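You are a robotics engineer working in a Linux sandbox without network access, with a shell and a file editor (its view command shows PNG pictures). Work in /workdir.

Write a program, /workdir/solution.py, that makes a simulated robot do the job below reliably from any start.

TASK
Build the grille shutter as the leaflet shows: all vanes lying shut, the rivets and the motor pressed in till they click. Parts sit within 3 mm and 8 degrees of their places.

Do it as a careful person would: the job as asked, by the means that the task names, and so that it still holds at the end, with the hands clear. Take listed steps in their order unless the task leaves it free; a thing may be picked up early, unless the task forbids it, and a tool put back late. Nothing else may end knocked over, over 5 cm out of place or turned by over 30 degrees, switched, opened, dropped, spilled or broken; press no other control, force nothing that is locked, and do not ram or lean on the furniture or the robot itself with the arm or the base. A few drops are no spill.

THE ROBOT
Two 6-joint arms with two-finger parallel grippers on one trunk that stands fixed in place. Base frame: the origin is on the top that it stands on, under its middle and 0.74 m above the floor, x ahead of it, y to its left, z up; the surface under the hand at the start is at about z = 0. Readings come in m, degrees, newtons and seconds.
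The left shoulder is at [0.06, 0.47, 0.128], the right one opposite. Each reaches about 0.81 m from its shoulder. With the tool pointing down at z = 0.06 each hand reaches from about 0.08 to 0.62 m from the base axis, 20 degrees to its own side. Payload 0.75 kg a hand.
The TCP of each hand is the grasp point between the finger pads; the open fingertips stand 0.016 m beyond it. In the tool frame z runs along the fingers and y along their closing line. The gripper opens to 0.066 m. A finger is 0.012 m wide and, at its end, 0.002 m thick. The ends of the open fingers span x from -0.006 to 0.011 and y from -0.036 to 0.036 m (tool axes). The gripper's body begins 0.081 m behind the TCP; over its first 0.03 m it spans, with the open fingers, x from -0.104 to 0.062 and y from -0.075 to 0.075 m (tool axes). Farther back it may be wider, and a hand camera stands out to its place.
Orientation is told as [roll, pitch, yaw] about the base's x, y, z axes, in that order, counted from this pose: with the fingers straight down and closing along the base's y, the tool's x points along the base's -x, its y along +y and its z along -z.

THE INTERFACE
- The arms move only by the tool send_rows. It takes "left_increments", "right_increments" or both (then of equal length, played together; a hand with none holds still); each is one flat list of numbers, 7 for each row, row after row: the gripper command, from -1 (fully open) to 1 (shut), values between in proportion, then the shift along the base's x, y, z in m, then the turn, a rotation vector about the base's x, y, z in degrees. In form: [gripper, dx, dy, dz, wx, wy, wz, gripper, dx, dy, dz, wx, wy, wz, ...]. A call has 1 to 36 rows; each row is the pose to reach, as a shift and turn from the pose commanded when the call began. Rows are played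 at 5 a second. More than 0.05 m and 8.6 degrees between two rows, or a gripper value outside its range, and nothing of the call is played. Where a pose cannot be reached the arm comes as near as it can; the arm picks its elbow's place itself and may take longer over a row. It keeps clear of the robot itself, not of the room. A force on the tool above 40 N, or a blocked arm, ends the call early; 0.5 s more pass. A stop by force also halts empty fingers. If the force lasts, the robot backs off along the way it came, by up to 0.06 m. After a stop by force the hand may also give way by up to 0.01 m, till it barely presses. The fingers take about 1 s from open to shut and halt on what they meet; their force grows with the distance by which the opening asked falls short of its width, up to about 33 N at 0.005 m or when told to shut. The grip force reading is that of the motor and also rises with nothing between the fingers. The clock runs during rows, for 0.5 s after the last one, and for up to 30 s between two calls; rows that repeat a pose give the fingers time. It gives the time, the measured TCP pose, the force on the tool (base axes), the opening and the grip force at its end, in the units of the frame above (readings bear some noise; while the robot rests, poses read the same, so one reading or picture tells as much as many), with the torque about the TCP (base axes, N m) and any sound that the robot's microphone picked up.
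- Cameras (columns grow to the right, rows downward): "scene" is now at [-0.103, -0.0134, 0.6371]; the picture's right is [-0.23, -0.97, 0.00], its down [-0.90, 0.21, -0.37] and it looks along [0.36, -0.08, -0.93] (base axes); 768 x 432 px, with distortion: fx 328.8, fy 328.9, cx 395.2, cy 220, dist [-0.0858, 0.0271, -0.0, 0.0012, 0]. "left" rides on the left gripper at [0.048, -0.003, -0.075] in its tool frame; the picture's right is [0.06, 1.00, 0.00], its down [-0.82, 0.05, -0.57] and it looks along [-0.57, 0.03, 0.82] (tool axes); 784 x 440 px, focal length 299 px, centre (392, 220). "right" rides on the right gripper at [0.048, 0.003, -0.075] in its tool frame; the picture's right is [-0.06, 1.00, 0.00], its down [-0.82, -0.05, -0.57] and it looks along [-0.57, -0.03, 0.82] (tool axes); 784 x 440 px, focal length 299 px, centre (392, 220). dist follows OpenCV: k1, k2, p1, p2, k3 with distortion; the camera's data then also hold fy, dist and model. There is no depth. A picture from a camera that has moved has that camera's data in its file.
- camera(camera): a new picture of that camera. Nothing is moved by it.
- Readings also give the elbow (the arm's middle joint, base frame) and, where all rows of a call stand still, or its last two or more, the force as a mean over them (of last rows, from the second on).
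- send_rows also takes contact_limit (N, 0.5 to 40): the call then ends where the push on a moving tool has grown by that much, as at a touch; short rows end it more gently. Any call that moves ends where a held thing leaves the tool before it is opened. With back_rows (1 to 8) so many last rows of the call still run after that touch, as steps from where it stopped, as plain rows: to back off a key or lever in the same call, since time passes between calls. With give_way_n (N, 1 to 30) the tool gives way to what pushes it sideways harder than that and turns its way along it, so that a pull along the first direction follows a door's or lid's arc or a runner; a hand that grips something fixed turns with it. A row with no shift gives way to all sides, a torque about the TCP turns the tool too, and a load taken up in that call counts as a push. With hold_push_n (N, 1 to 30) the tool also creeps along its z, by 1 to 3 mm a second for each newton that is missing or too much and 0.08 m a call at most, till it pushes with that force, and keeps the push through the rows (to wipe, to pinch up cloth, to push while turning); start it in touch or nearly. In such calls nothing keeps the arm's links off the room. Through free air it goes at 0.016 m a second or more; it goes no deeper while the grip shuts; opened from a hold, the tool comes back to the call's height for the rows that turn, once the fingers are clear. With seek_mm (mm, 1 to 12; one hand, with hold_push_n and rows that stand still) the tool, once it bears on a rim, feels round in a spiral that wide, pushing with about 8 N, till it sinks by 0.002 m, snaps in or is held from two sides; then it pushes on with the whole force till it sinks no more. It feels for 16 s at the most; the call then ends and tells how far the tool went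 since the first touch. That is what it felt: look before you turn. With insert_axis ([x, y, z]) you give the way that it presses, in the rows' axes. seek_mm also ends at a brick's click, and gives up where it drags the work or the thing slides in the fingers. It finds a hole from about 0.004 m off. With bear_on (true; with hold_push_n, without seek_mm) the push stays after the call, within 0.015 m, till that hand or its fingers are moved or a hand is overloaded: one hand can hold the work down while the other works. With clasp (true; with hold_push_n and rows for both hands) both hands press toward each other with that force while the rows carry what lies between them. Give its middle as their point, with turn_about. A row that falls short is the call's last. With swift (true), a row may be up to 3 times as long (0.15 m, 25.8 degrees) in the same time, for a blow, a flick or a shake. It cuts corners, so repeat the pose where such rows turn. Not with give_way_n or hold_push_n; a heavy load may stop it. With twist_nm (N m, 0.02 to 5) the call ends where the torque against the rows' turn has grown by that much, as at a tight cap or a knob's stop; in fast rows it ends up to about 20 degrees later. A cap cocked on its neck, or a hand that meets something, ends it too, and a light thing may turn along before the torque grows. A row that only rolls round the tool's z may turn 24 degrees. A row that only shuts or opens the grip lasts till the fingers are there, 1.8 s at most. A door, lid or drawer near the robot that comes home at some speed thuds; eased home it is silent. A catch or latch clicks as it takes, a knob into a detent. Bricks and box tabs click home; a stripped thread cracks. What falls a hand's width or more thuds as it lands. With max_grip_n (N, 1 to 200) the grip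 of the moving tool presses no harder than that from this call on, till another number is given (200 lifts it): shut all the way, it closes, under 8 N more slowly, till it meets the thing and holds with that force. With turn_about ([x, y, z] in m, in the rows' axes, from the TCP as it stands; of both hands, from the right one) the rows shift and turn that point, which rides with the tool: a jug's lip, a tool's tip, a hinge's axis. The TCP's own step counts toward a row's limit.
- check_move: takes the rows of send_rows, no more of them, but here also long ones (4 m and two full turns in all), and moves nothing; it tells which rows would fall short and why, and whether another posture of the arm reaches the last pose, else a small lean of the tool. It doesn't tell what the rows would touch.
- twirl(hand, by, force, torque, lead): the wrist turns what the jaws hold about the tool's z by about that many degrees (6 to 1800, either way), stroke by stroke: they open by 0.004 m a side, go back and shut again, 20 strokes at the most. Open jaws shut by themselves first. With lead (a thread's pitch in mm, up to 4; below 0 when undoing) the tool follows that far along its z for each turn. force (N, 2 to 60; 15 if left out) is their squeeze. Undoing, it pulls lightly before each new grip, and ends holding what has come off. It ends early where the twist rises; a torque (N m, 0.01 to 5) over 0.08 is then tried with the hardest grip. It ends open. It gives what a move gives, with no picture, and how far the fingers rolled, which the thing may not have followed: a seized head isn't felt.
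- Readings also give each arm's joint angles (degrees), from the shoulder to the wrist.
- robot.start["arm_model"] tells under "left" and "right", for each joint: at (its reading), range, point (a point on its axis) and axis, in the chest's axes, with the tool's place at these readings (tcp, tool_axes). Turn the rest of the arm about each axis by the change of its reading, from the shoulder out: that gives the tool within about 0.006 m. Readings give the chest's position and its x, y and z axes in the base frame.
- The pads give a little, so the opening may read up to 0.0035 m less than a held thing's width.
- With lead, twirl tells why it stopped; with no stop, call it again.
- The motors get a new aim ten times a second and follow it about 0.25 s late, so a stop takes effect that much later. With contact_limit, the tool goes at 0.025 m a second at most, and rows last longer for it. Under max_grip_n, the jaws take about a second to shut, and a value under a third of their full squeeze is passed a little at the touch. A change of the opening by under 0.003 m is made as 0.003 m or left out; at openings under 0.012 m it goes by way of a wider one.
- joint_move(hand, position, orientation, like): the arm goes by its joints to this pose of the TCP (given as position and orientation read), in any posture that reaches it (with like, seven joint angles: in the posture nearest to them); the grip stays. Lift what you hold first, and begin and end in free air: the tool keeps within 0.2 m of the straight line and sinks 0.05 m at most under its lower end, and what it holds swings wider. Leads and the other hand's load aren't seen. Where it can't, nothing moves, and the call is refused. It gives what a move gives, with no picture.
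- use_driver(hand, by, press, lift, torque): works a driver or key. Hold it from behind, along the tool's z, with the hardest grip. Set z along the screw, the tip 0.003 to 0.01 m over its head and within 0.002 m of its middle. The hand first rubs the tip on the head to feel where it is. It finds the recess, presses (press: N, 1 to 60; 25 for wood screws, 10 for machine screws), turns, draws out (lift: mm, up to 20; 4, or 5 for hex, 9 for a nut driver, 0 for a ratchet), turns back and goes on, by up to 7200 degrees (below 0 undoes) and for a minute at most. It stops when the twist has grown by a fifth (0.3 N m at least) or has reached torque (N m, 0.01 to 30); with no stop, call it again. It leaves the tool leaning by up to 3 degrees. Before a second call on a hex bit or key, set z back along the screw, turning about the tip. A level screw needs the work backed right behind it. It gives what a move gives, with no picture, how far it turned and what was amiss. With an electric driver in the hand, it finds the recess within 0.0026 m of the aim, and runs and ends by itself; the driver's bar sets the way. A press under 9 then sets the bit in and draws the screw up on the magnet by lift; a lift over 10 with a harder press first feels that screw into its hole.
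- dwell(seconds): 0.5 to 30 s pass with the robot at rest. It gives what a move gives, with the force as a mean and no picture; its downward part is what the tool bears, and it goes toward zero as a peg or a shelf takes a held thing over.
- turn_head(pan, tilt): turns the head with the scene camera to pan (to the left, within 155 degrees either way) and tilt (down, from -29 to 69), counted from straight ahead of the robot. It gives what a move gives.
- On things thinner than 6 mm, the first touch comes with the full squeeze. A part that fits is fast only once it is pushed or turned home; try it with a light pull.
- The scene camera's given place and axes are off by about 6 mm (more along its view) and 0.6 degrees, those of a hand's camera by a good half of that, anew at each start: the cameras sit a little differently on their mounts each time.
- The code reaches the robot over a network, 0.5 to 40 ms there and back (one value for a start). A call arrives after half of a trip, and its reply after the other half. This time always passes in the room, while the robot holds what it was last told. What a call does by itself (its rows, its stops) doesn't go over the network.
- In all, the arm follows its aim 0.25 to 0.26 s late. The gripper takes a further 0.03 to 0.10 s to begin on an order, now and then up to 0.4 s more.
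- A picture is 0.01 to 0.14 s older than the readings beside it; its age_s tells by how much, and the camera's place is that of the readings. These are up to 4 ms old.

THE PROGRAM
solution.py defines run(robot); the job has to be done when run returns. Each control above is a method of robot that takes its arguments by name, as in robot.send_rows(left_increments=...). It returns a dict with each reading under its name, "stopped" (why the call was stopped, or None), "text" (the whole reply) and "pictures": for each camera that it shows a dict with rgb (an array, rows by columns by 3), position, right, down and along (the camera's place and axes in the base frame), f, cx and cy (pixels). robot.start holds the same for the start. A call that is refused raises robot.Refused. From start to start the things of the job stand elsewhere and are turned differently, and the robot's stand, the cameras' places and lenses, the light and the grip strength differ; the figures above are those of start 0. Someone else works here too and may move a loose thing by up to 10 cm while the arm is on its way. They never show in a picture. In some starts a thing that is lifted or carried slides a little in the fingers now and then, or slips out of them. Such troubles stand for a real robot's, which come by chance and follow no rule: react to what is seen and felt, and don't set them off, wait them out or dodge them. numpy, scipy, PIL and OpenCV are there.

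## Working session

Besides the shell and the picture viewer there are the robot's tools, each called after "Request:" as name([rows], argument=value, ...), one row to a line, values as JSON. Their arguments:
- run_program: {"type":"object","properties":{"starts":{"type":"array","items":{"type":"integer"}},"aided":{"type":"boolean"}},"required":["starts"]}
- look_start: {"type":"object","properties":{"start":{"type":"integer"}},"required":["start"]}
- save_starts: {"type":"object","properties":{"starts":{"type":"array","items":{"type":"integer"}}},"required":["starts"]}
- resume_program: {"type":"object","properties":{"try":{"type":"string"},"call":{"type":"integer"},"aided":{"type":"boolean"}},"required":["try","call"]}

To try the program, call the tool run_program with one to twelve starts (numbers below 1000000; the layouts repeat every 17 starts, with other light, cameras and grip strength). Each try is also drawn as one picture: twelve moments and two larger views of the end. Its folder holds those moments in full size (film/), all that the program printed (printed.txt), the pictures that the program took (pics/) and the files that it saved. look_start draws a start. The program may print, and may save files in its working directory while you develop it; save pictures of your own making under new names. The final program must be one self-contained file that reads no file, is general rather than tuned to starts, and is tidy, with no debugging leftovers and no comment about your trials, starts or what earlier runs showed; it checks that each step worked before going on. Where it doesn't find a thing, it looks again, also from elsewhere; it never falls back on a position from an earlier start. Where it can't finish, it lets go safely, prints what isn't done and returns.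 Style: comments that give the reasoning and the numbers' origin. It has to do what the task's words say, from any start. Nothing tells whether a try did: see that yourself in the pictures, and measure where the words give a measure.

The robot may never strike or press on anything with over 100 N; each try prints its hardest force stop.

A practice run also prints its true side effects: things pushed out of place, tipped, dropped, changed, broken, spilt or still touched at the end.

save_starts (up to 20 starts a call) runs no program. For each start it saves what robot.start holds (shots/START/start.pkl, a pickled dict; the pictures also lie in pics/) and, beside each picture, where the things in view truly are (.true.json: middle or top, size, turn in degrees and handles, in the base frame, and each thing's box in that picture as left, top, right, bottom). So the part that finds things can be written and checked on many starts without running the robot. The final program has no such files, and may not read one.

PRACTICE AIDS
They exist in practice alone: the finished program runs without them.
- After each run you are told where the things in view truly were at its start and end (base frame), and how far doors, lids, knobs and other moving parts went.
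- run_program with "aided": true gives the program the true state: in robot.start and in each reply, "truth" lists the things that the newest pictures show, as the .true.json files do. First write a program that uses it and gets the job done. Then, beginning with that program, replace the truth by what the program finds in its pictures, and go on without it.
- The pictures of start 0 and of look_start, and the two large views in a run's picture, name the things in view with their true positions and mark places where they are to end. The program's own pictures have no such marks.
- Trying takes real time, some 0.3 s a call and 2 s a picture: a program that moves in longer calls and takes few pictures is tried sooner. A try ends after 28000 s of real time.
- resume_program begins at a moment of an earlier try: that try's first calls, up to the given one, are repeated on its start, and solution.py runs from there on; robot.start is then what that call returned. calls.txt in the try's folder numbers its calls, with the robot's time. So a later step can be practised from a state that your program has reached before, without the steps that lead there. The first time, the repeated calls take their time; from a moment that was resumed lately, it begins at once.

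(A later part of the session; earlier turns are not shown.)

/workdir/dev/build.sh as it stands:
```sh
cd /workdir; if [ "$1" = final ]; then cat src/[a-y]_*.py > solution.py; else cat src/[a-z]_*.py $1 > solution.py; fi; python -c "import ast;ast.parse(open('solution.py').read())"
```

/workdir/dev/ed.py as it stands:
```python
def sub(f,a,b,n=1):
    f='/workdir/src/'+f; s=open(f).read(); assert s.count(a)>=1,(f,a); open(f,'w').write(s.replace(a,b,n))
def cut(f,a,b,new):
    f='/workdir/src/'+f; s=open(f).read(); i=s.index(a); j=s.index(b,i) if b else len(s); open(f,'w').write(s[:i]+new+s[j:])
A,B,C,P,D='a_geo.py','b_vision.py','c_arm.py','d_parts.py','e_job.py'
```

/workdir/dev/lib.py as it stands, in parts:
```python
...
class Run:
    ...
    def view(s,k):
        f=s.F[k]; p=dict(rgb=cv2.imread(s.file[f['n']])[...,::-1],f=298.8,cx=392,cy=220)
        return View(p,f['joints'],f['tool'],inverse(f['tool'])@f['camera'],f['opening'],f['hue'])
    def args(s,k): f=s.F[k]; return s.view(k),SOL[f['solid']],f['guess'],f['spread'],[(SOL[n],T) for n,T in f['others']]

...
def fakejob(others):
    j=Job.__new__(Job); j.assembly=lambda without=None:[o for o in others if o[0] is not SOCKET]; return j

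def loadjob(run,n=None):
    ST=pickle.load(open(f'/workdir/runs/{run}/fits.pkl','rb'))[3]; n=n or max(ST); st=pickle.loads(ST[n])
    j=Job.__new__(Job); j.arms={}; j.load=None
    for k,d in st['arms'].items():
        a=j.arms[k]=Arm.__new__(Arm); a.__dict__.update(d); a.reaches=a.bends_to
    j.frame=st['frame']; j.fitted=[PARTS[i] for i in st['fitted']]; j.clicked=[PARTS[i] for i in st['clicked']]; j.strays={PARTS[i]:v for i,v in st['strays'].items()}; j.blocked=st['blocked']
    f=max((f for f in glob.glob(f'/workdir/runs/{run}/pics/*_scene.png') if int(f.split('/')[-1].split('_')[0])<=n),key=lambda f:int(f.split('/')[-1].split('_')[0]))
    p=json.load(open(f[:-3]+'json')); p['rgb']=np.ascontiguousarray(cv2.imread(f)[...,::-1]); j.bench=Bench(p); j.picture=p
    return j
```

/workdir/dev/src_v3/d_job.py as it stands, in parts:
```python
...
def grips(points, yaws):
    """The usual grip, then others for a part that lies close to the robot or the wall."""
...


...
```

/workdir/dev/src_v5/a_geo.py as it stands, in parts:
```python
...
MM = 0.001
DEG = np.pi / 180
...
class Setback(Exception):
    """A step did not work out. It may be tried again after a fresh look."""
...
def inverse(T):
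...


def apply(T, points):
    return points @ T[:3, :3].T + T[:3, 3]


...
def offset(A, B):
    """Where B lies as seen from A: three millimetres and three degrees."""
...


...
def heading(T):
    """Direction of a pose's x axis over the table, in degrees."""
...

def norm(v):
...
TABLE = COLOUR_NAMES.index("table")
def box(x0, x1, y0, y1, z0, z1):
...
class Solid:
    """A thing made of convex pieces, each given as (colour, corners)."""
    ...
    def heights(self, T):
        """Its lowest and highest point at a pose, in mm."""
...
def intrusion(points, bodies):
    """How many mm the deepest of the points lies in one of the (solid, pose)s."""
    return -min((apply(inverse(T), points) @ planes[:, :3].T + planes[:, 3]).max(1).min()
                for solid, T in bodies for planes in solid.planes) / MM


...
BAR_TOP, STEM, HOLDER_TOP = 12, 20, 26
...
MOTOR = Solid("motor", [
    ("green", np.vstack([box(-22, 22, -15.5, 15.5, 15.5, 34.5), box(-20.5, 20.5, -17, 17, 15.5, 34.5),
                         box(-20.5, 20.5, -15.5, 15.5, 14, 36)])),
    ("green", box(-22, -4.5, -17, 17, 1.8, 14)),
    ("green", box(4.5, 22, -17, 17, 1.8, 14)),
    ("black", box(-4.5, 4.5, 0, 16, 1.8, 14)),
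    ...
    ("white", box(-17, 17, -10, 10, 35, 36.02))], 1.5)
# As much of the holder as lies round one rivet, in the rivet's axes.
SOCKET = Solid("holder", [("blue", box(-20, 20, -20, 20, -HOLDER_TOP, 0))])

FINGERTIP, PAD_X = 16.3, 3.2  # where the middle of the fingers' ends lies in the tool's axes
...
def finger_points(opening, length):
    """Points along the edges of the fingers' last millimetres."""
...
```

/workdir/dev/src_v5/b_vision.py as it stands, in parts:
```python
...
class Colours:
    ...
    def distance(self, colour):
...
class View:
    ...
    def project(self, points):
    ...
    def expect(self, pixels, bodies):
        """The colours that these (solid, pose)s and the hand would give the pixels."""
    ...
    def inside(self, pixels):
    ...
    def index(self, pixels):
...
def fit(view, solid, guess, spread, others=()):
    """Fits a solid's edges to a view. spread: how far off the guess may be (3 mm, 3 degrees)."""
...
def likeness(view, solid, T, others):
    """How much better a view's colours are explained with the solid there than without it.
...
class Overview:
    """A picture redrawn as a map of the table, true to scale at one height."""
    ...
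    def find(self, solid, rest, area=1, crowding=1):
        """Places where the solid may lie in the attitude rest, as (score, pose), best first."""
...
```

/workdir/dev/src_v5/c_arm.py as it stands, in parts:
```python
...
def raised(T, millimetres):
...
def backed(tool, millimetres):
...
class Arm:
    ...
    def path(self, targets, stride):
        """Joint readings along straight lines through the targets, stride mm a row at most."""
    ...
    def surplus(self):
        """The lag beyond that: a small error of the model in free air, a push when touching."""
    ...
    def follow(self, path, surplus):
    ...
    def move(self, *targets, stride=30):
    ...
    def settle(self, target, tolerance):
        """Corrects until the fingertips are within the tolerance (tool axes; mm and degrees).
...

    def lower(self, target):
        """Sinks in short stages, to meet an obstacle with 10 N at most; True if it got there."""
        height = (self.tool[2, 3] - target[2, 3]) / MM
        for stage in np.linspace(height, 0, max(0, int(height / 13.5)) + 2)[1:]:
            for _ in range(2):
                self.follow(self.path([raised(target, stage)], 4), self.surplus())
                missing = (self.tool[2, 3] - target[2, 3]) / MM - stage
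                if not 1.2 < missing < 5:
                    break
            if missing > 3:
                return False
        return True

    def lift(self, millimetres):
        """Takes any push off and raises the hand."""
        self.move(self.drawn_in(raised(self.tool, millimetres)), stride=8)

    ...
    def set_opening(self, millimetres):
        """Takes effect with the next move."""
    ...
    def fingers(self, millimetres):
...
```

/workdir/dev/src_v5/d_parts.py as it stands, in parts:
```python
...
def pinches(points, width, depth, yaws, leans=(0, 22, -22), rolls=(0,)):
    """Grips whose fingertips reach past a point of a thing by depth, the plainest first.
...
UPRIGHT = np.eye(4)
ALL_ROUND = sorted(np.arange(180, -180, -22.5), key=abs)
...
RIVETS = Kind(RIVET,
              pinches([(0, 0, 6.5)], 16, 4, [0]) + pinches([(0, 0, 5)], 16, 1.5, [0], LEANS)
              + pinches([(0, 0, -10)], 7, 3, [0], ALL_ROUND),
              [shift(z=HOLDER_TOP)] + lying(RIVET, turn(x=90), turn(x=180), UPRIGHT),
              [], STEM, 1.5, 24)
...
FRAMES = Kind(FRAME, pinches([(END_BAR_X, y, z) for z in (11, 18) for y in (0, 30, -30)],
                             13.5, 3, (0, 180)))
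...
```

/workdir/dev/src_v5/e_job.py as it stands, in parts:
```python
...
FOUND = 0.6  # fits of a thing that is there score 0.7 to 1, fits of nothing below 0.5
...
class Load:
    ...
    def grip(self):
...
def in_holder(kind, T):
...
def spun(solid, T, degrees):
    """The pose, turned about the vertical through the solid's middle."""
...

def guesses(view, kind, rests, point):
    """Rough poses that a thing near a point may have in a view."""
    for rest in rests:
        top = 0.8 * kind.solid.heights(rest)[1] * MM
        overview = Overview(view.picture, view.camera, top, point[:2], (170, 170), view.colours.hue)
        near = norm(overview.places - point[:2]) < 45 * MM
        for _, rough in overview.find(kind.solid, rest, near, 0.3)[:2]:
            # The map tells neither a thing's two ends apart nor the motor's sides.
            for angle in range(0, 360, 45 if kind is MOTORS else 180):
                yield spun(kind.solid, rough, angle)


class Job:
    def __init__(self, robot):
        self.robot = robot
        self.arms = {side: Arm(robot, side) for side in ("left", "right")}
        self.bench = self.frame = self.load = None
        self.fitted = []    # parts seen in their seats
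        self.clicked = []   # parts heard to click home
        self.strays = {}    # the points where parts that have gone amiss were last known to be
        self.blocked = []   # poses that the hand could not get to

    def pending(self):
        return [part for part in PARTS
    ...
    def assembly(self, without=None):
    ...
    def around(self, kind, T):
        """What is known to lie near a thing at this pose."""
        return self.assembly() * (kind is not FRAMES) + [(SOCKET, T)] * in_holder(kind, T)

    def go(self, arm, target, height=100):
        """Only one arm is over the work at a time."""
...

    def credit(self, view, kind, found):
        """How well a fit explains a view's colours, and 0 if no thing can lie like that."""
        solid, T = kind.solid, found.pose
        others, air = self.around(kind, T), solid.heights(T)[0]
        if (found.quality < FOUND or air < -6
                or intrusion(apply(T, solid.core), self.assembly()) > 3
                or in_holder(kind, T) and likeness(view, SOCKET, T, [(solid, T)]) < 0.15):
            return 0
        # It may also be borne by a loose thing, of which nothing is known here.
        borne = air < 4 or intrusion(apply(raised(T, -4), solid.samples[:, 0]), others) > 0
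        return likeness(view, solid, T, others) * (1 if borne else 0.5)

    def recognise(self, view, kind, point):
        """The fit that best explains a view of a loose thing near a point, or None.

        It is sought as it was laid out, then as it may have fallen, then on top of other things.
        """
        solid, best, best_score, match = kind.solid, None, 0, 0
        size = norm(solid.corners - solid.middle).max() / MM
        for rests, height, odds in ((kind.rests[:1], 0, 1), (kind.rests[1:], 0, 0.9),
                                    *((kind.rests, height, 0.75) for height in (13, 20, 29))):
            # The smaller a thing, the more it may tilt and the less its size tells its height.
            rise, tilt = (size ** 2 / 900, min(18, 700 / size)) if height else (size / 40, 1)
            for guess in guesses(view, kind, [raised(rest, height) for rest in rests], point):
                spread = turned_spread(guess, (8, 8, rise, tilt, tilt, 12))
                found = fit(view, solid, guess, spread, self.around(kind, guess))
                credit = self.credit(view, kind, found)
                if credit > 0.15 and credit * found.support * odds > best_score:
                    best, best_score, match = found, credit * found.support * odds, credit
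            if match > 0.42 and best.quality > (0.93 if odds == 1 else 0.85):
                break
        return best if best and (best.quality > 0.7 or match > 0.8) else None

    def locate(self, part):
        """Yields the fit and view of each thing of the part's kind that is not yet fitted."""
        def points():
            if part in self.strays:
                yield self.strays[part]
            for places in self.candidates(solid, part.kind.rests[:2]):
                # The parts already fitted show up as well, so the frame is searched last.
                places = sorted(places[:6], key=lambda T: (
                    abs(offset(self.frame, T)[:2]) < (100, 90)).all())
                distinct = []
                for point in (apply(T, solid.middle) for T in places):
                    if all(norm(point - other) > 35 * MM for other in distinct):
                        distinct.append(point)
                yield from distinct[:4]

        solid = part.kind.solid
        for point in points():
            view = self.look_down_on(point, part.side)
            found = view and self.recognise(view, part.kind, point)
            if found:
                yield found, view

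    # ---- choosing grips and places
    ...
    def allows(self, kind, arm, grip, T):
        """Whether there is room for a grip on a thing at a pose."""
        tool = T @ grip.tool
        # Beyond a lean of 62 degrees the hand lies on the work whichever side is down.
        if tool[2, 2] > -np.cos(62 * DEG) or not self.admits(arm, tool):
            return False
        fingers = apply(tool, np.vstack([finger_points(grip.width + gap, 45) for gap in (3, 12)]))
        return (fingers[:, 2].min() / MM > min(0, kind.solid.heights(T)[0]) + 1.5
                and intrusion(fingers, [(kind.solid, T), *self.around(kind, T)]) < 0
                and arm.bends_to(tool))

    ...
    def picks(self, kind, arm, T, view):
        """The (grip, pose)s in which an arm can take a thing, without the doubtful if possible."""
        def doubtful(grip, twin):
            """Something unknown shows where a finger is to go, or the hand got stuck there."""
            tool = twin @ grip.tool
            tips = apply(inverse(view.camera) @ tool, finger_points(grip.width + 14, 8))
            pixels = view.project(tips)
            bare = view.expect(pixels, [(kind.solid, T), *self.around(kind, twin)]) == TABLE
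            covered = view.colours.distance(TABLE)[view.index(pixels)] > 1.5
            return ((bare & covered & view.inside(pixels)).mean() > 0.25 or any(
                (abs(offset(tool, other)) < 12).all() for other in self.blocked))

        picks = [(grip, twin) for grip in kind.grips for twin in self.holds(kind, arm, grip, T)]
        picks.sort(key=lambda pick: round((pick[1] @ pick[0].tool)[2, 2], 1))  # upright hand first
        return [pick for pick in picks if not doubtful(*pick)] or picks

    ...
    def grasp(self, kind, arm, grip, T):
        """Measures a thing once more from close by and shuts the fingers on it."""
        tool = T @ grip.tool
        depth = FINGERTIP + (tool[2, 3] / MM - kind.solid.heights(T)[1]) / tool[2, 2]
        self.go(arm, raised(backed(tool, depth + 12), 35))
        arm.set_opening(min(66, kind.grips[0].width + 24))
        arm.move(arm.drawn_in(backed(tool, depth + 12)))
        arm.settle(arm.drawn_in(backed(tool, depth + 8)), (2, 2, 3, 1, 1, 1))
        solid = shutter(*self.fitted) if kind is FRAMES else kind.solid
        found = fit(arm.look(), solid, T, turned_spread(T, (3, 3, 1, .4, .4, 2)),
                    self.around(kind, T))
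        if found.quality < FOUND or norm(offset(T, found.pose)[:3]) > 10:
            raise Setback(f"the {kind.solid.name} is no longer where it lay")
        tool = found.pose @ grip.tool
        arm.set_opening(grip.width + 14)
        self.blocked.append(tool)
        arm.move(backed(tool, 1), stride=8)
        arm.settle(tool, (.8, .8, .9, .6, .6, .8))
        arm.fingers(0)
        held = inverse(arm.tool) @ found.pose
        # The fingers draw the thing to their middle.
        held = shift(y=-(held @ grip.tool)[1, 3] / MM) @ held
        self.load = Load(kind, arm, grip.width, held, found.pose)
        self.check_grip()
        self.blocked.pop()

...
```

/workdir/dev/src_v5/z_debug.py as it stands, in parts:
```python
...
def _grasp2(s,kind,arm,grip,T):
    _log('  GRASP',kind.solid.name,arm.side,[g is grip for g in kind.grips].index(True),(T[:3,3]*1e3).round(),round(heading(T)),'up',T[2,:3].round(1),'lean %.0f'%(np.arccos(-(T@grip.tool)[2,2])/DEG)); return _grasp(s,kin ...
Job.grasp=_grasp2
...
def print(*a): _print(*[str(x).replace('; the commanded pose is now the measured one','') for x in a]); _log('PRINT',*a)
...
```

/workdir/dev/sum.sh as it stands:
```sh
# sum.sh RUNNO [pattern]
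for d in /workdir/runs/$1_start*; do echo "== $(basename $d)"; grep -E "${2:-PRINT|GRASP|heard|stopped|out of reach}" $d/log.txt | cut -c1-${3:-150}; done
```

View /workdir/dev/a.png

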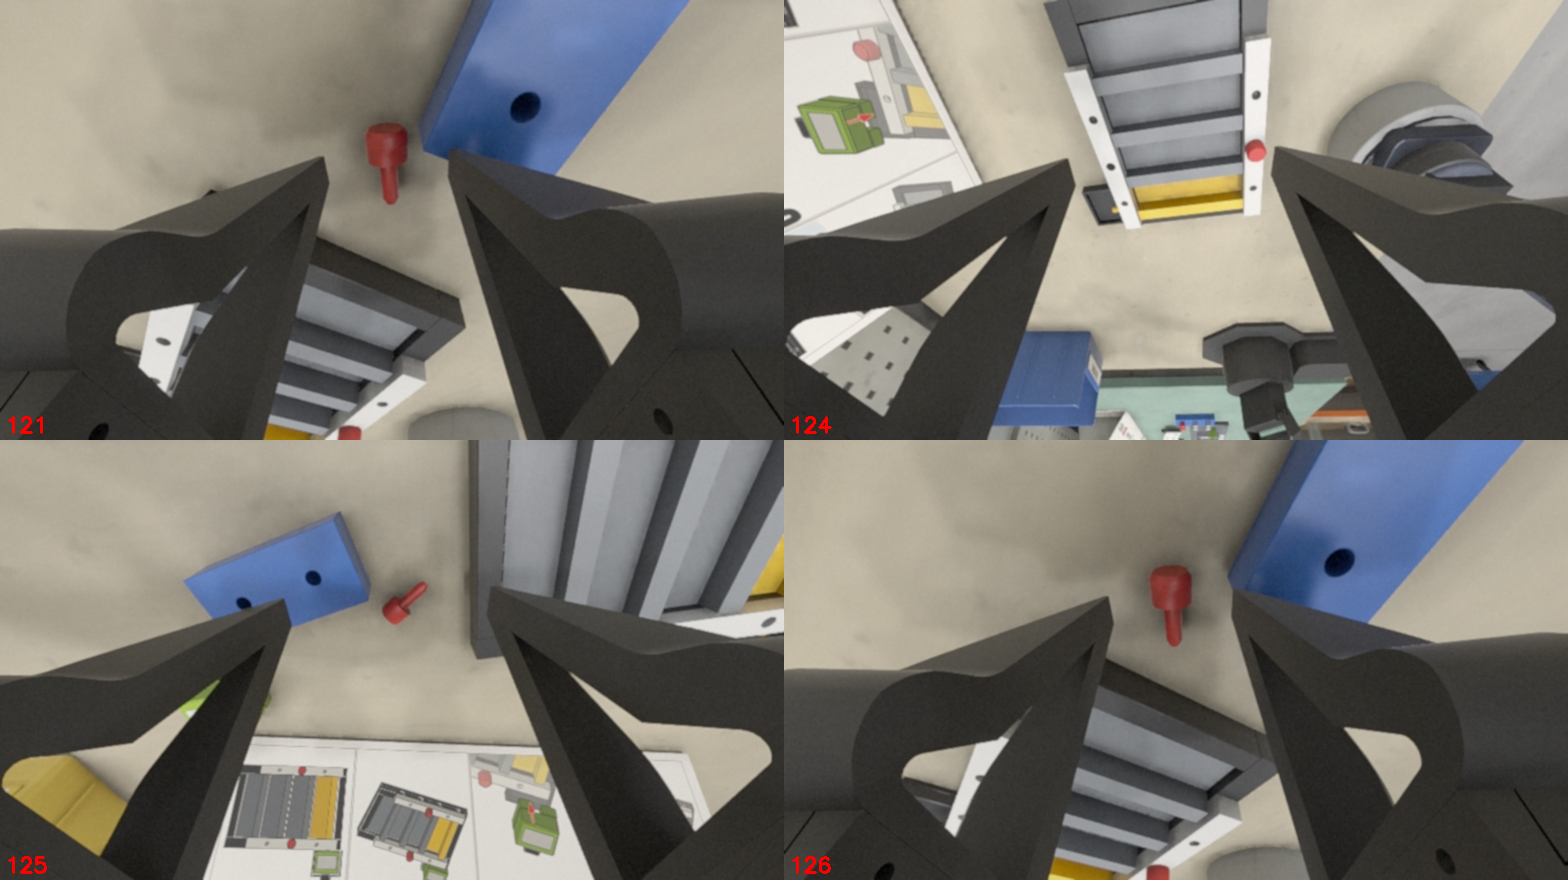

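```bash
cd /workdir; python - <<'E'
exec(open('dev/ed.py').read())
sub(A,'''# As much of the holder as lies round one rivet''','''HOLDER = Solid("rivet holder", [("blue", box(-45, 45, -22.5, 22.5, 0, HOLDER_TOP))])
# As much of the holder as lies round one rivet''')
sub(A,'SOCKET = Solid("holder"','SOCKET = Solid("holder"')
cut(D,'def guesses(','class Job:','''def guesses(view, solid, rests, point, radius=45):
    """Rough poses that a thing within some mm of a point may have in a view."""
    for rest in rests:
        top = 0.8 * solid.heights(rest)[1] * MM
        overview = Overview(view.picture, view.camera, top, point[:2], (170, 170), view.colours.hue)
        near = norm(overview.places - point[:2]) < radius * MM
        for _, rough in overview.find(solid, rest, near, 0.3)[:2]:
            # The map tells neither a thing's two ends apart nor the motor's sides.
            for angle in range(0, 360, 45 if solid is MOTOR else 180):
                yield spun(solid, rough, angle)


''')
sub(D,'guesses(view, kind, [raised','guesses(view, solid, [raised')
sub(D,'''        self.blocked = []   # poses that the hand could not get to
''','''        self.blocked = []   # poses that the hand could not get to
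        self.holder = []    # the rivets' holder as (solid, pose), if it is near the part in work
''')
sub(D,'''        return self.assembly() * (kind is not FRAMES) + [(SOCKET, T)] * in_holder(kind, T)
''','''        if kind is FRAMES:
            return []
        return self.assembly() + ([(SOCKET, T)] if in_holder(kind, T) else self.holder)
''')
sub(D,'''    def credit(self, view, kind, found):''','''    def note_holder(self, view, point):
        """The holder is light and tips easily, so the fingers have to keep off it."""
        fits = (fit(view, HOLDER, guess, (10, 10, .5, .2, .2, 10), self.assembly())
                for guess in guesses(view, HOLDER, [UPRIGHT], point, 130))
        self.holder = [(HOLDER, found.pose) for found in fits if found.quality > FOUND
                       and likeness(view, HOLDER, found.pose, self.assembly()) > 0.3][:1]

    def credit(self, view, kind, found):''')
sub(D,'''            found = view and self.recognise(view, part.kind, point)
            if found:
                yield found, view
''','''            if view:
                self.note_holder(view, point)
                found = self.recognise(view, part.kind, point)
                if found:
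                    yield found, view
''')
E
cat > dev/q12.py <<'E'
exec(open('/workdir/dev/lib.py').read())
for name in sys.argv[1:]:
  for d in sorted(glob.glob(f'/workdir/runs/{name}*')):
    r=Run(d.split('/')[-1]); print(d)
    for k,f in enumerate(r.F):
        if f['spread'] is None and f['solid'] not in('vane','drive vane') or k==20:
            v,S,g,sp,o=r.args(k); j=fakejob(o); t=time.time(); j.note_holder(v,g[:3,3])
            print('  ',k,S.name,(g[:2,3]*1e3).round(),[((T[:3,3]*1e3).round(),round(heading(T))) for _,T in j.holder],'%.1f'%(time.time()-t))
E
python dev/q12.py 028
```

```text
/workdir/runs/028_start10
   20 shutter [193. -21.] [] 0.2
   85 keeper bar [ -30. -184.] [] 0.2
   95 keeper bar [ 112. -238.] [(array([ 205., -246.,   -1.]), -75)] 0.5
   105 rivet [ 224. -274.] [(array([ 205., -246.,   -1.]), -75)] 0.4
   114 rivet [ 210. -230.] [(array([ 205., -246.,   -1.]), -74)] 0.4
   117 rivet [ 214. -112.] [(array([ 205., -247.,   -1.]), -75)] 0.4
   120 rivet [ 212. -174.] [(array([ 206., -247.,   -1.]), -74)] 0.5
   123 rivet [ 216. -179.] [(array([ 211., -240.,   -1.]), -74)] 0.5
   125 rivet [ 219. -176.] [(array([ 213., -237.,   -1.]), -74)] 0.5
   128 rivet [  64. -240.] [] 0.3
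   143 motor [ 298. -296.] [] 0.3
   146 motor [ 305. -301.] [] 0.3
/workdir/runs/028_start3
   20 shutter [199. -32.] [] 0.2
   78 keeper bar [ 142. -272.] [(array([ 210., -299.,   -1.]), -74)] 0.5
   88 keeper bar [  18. -234.] [] 0.3
   98 rivet [ 210. -270.] [(array([ 209., -300.,   -1.]), -74)] 0.4
   107 rivet [ 210. -270.] [(array([ 209., -300.,   -1.]), -74)] 0.4
   110 rivet [231. -95.] [] 0.3
   119 motor [ 262. -222.] [(array([ 210., -300.,   -1.]), -75)] 0.4
   122 motor [ 283. -131.] [] 0.3
/workdir/runs/028_start5
   20 shutter [174. -41.] [] 0.1
   84 keeper bar [ 110. -286.] [(array([ 201., -310.,   -2.]), -95)] 0.5
   87 keeper bar [ 105. -268.] [(array([ 200., -310.,   -2.]), -95)] 0.5
   88 keeper bar [  30. -226.] [] 0.3
   98 keeper bar [  -6. -300.] [] 0.2
   101 keeper bar [ -16. -295.] [] 0.2
   102 keeper bar [  82. -312.] [(array([ 201., -310.,   -2.]), -95)] 0.5
   112 rivet [ 206. -336.] [(array([ 200., -310.,   -1.]), -95)] 0.4
   124 rivet [ 210. -292.] [(array([ 201., -310.,   -1.]), -94)] 0.5
   127 rivet [ 209. -198.] [(array([ 202., -310.,   -1.]), -95)] 0.4
   136 motor [ 262. -250.] [(array([ 202., -310.,   -1.]), -95)] 0.4
   139 motor [ 282. -252.] [(array([ 202., -310.,   -0.]), -95)] 0.4
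```

```bash
cd /workdir; python - <<'E'
exec(open('dev/ed.py').read())
sub(D,'''                       and likeness(view, HOLDER, found.pose, self.assembly()) > 0.3][:1]
''','''                       and likeness(view, HOLDER, found.pose, []) > 0.3][:1] or self.holder
''')
sub(D,"as (solid, pose), if it is near the part in work","as (solid, pose), once it has been seen")
sub(P,'''              + pinches([(0, 0, -10)], 7, 3, [0], ALL_ROUND),''','''              + pinches([(0, 0, -10)], 7, 3, [0], ALL_ROUND)
              + pinches([(0, 0, -4)], 32, 4, [0], rolls=(90, -90)),''')
cut(C,'    def lower(self, target):','    def lift(self','''    def lower(self, target, above=raised):
        """Sinks in short stages, to meet an obstacle gently; True if it got there.

        above(target, mm) tells the way: straight down, or along the fingers.
        """
        def height():
            return (self.tool - target)[:3, 3] @ (above(target, 1) - target)[:3, 3] / MM ** 2

        for stage in np.linspace(height(), 0, max(0, int(height() / 13.5)) + 2)[1:]:
            for _ in range(2):
                self.follow(self.path([above(target, stage)], 4), self.surplus())
                if not 1.2 < height() - stage < 5:
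                    break
            if height() - stage > 3:
                return False
        return True

''')
sub(D,'''        tool = T @ grip.tool
        depth = FINGERTIP + (tool[2, 3] / MM - kind.solid.heights(T)[1]) / tool[2, 2]
        self.go(arm, raised(backed(tool, depth + 12), 35))
        arm.set_opening(min(66, kind.grips[0].width + 24))
''','''        tool, opening = T @ grip.tool, min(66, max(grip.width, kind.grips[0].width) + 24)
        depth = FINGERTIP + (tool[2, 3] / MM - kind.solid.heights(T)[1]) / tool[2, 2]
        while intrusion(apply(backed(tool, depth + 4), finger_points(opening + 4, 45)),
                        [(kind.solid, T), *self.around(kind, T)]) > 0:
            depth += 3
        self.go(arm, raised(backed(tool, depth + 12), 35))
        arm.set_opening(opening)
''')
sub(D,'''        arm.move(backed(tool, 1), stride=8)
        arm.settle(tool,''','''        if not arm.lower(backed(tool, 1), backed):
            raise Setback("something is in the fingers' way")
        arm.settle(tool,''')
E
cat > dev/q13.py <<'E'
exec(open('/workdir/dev/lib.py').read())
run='028_start10'; r=Run(run)
for n,k in ((527,120),(565,123),(590,125)):
    j=loadjob(run,n); j.holder=[]; j.blocked=[]; v,S,g,sp,o=r.args(k); j.note_holder(v,g[:3,3]); T=r.F[k]['pose']; arm=j.arms['right']
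    picks=j.picks(RIVETS,arm,T,v); print(k,len(picks))
    for gr,tw in picks[:8]:
        tool=tw@gr.tool
        print('  ',RIVETS.grips.index(gr),gr.width,'lean %.0f'%(np.arccos(-tool[2,2])/DEG),'%.1f'%intrusion(apply(tool,finger_points(gr.width+14,45)),j.holder))
E
python dev/q13.py
```

```text
120 23
   42 7 lean 15 -6.0
   42 7 lean 0 -2.7
   43 7 lean 0 -4.8
   43 7 lean 15 -1.2
   43 7 lean 15 -8.2
   51 32 lean 15 -8.4
   51 32 lean 0 -3.7
   52 32 lean 7 -5.5
123 18
   42 7 lean 15 -4.0
   42 7 lean 0 -0.7
   43 7 lean 0 -2.9
   43 7 lean 15 0.3
   43 7 lean 15 -5.0
   51 32 lean 15 -5.9
   52 32 lean 7 -3.5
   53 32 lean 8 -3.8
125 37
   10 16 lean 15 -4.0
   10 16 lean 0 -0.8
   11 16 lean 0 -0.1
   11 16 lean 15 -4.2
   42 7 lean 15 -7.0
   42 7 lean 0 -3.1
   43 7 lean 0 -5.7
   43 7 lean 15 -2.0
```

```bash
cd /workdir; python - <<'E'
exec(open('dev/ed.py').read())
sub(A,'''    return -min((apply(inverse(T), points) @ planes[:, :3].T + planes[:, 3]).max(1).min()
                for solid, T in bodies for planes in solid.planes) / MM''','''    return -min(((apply(inverse(T), points) @ planes[:, :3].T + planes[:, 3]).max(1).min()
                 for solid, T in bodies for planes in solid.planes), default=np.inf) / MM''')
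cut(D,'        def doubtful(grip, twin):','        picks = [(grip, twin) for grip in kind.grips','''        def doubtful(grip, twin):
            """The hand got stuck there, a finger grazes the holder or something unknown shows."""
            tool, opening = twin @ grip.tool, grip.width + 14
            pixels = view.project(apply(inverse(view.camera) @ tool, finger_points(opening, 8)))
            bare = view.expect(pixels, [(kind.solid, T), *self.around(kind, twin)]) == TABLE
            covered = view.colours.distance(TABLE)[view.index(pixels)] > 1.5
            return (any((abs(offset(tool, other)) < 12).all() for other in self.blocked)
                    or not in_holder(kind, T)
                    and intrusion(apply(tool, finger_points(opening, 45)), self.holder) > -4
                    or (bare & covered & view.inside(pixels)).mean() > 0.25)

''')
E
python dev/q13.py; sed -i 's/j=Job.__new__(Job); j.assembly=/j=Job.__new__(Job); j.holder=[]; j.assembly=/; s/j.arms={}; j.load=None/j.arms={}; j.load=None; j.holder=[]/' dev/lib.py; cat dev/resume.py
```

```text
120 16
   42 7 lean 15 -6.0
   43 7 lean 0 -4.8
   43 7 lean 15 -8.2
   51 32 lean 15 -8.4
   52 32 lean 7 -5.5
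   53 32 lean 8 -5.8
   54 32 lean 0 -6.1
   54 32 lean 15 -9.4
123 12
   43 7 lean 15 -5.0
   51 32 lean 15 -5.9
   54 32 lean 0 -4.1
   54 32 lean 15 -6.8
   55 32 lean 8 -6.4
   56 32 lean 7 -6.0
   44 7 lean 23 -6.8
   45 7 lean 23 -9.4
125 27
   10 16 lean 15 -4.0
   11 16 lean 15 -4.2
   42 7 lean 15 -7.0
   43 7 lean 0 -5.7
   43 7 lean 15 -8.9
   51 32 lean 15 -6.2
   51 32 lean 15 -18.1
   51 32 lean 0 -11.4
# resume.py RUN CALL [experiment.py]: debug build that goes on from an ADVANCE moment of that run
import pickle,sys,os
st=pickle.load(open(f'/workdir/runs/{sys.argv[1]}/fits.pkl','rb'))[3]; n=int(sys.argv[2])
open('/workdir/dev/state.py','w').write(f'\n_resume({n},{st[n]!r})\n')
os.system(f'sh /workdir/dev/build.sh "dev/state.py {" ".join(sys.argv[3:])}"')
```

```bash
cd /workdir; python dev/resume.py 028_start10 502
```

```text
(no output)
```

Request:
resume_program(try="028_start10", call=502, aided=true)

```text
start 10: the program ran to its end; ended at 841 s after 196 calls; force stops 0; side effects: none; picture: runs/029_start10/film.png
truly, at the start (base frame, m): shutter frame middle [0.21, -0.015, 0.015], turned -84.0 degrees; drive vane middle [0.312, 0.178, 0.009], turned -94.0 degrees; shutter vane middle [0.295, 0.254, 0.009], turned -79.0 degrees; shutter vane middle [0.051, 0.167, 0.009], turned -97.0 degrees; shutter vane middle [0.034, 0.268, 0.009], turned -77.0 degrees; keeper bar middle [-0.039, -0.175, 0.006], turned -98.0 degrees; keeper bar middle [0.1, -0.23, 0.006], turned -114.0 degrees; push rivet middle [0.199, -0.223, 0.022], turned -74.0 degrees; push rivet middle [0.211, -0.265, 0.022], turned -74.0 degrees; shutter motor middle [0.304, -0.297, 0.018], turned -81.0 degrees; leaflet middle [0.472, -0.123,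 0.133], turned -97.0 degrees; rivet holder middle [0.205, -0.244, 0.013], turned -74.0 degrees; parts bin middle [0.49, 0.45, 0.063], turned -93.0 degrees; parts bin middle [0.49, -0.55, 0.063], turned -87.0 degrees
truly, at the end (base frame, m): shutter frame middle [0.21, -0.019, 0.015], turned -84.0 degrees; drive vane middle [0.189, 0.043, 0.02], turned -84.0 degrees; shutter vane middle [0.193, -0.045, 0.02], turned -84.0 degrees; shutter vane middle [0.188, -0.001, 0.02], turned -84.0 degrees; shutter vane middle [0.198, -0.088, 0.02], turned -84.0 degrees; keeper bar middle [0.127, -0.014, 0.026], turned -84.0 degrees; keeper bar middle [0.25, -0.001, 0.026], turned -84.0 degrees; push rivet middle [0.25, -0.002, 0.028], turned 58.0 degrees; push rivet middle [0.127, -0.015, 0.028], turned -62.0 degrees; shutter motor middle [0.276, 0.067, 0.022], turned -84.0 degrees; rivet holder middle [0.206, -0.244, 0.013], turned -74.0 degrees; parts bin middle [0.49, 0.45, 0.063], turned -93.0 degrees; leaflet middle [0.472, -0.123, 0.133], turned -97.0 degrees; parts bin middle [0.49, -0.55, 0.063], turned -87.0 degrees
Trying the far rivet again: the rivet is no longer where it lay
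The shutter is built.
calls 698 cpu 35
```

```bash
cd /workdir; sh dev/sum.sh 029 "PRINT|GRASP|LAY|heard" 130; sed -i 's/^_SEED=1/_SEED=2/' dev/x3.py; sh dev/build.sh dev/x3.py
```

```text
== 029_start10
  GRASP rivet right 43 [ 214. -177.   19.] 42 up [ 0.   1.  -0.1] lean 5
PRINT Trying the far rivet again: the rivet is no longer where it lay
  GRASP rivet right 43 [ 218. -182.    8.] 40 up [-0.  1. -0.] lean 0
  LAY [  60. -260.    8.] -84 up [0. 1. 0.]
  GRASP rivet right 24 [  59. -264.    8.] -84 up [-0.  1. -0.] lean 38
c623 t749 r press<press<advance 3 [255.3  -1.5  60.1] [ 0.1 -0.1 35.3] F [-0.9, 0.8, 14.0] w0.0 19.6 {'heard': 'snap'}
  GRASP motor right 0 [ 297. -301.   -0.] -81 up [0. 0. 1.] lean 1
c687 t817 r press<press<advance 3 [273.7  65.2  56. ] [-0.   0.3  5.6] F [2.0, 7.0, 23.5] w0.0 20.7 {'heard': 'snap'}
PRINT The shutter is built.
```

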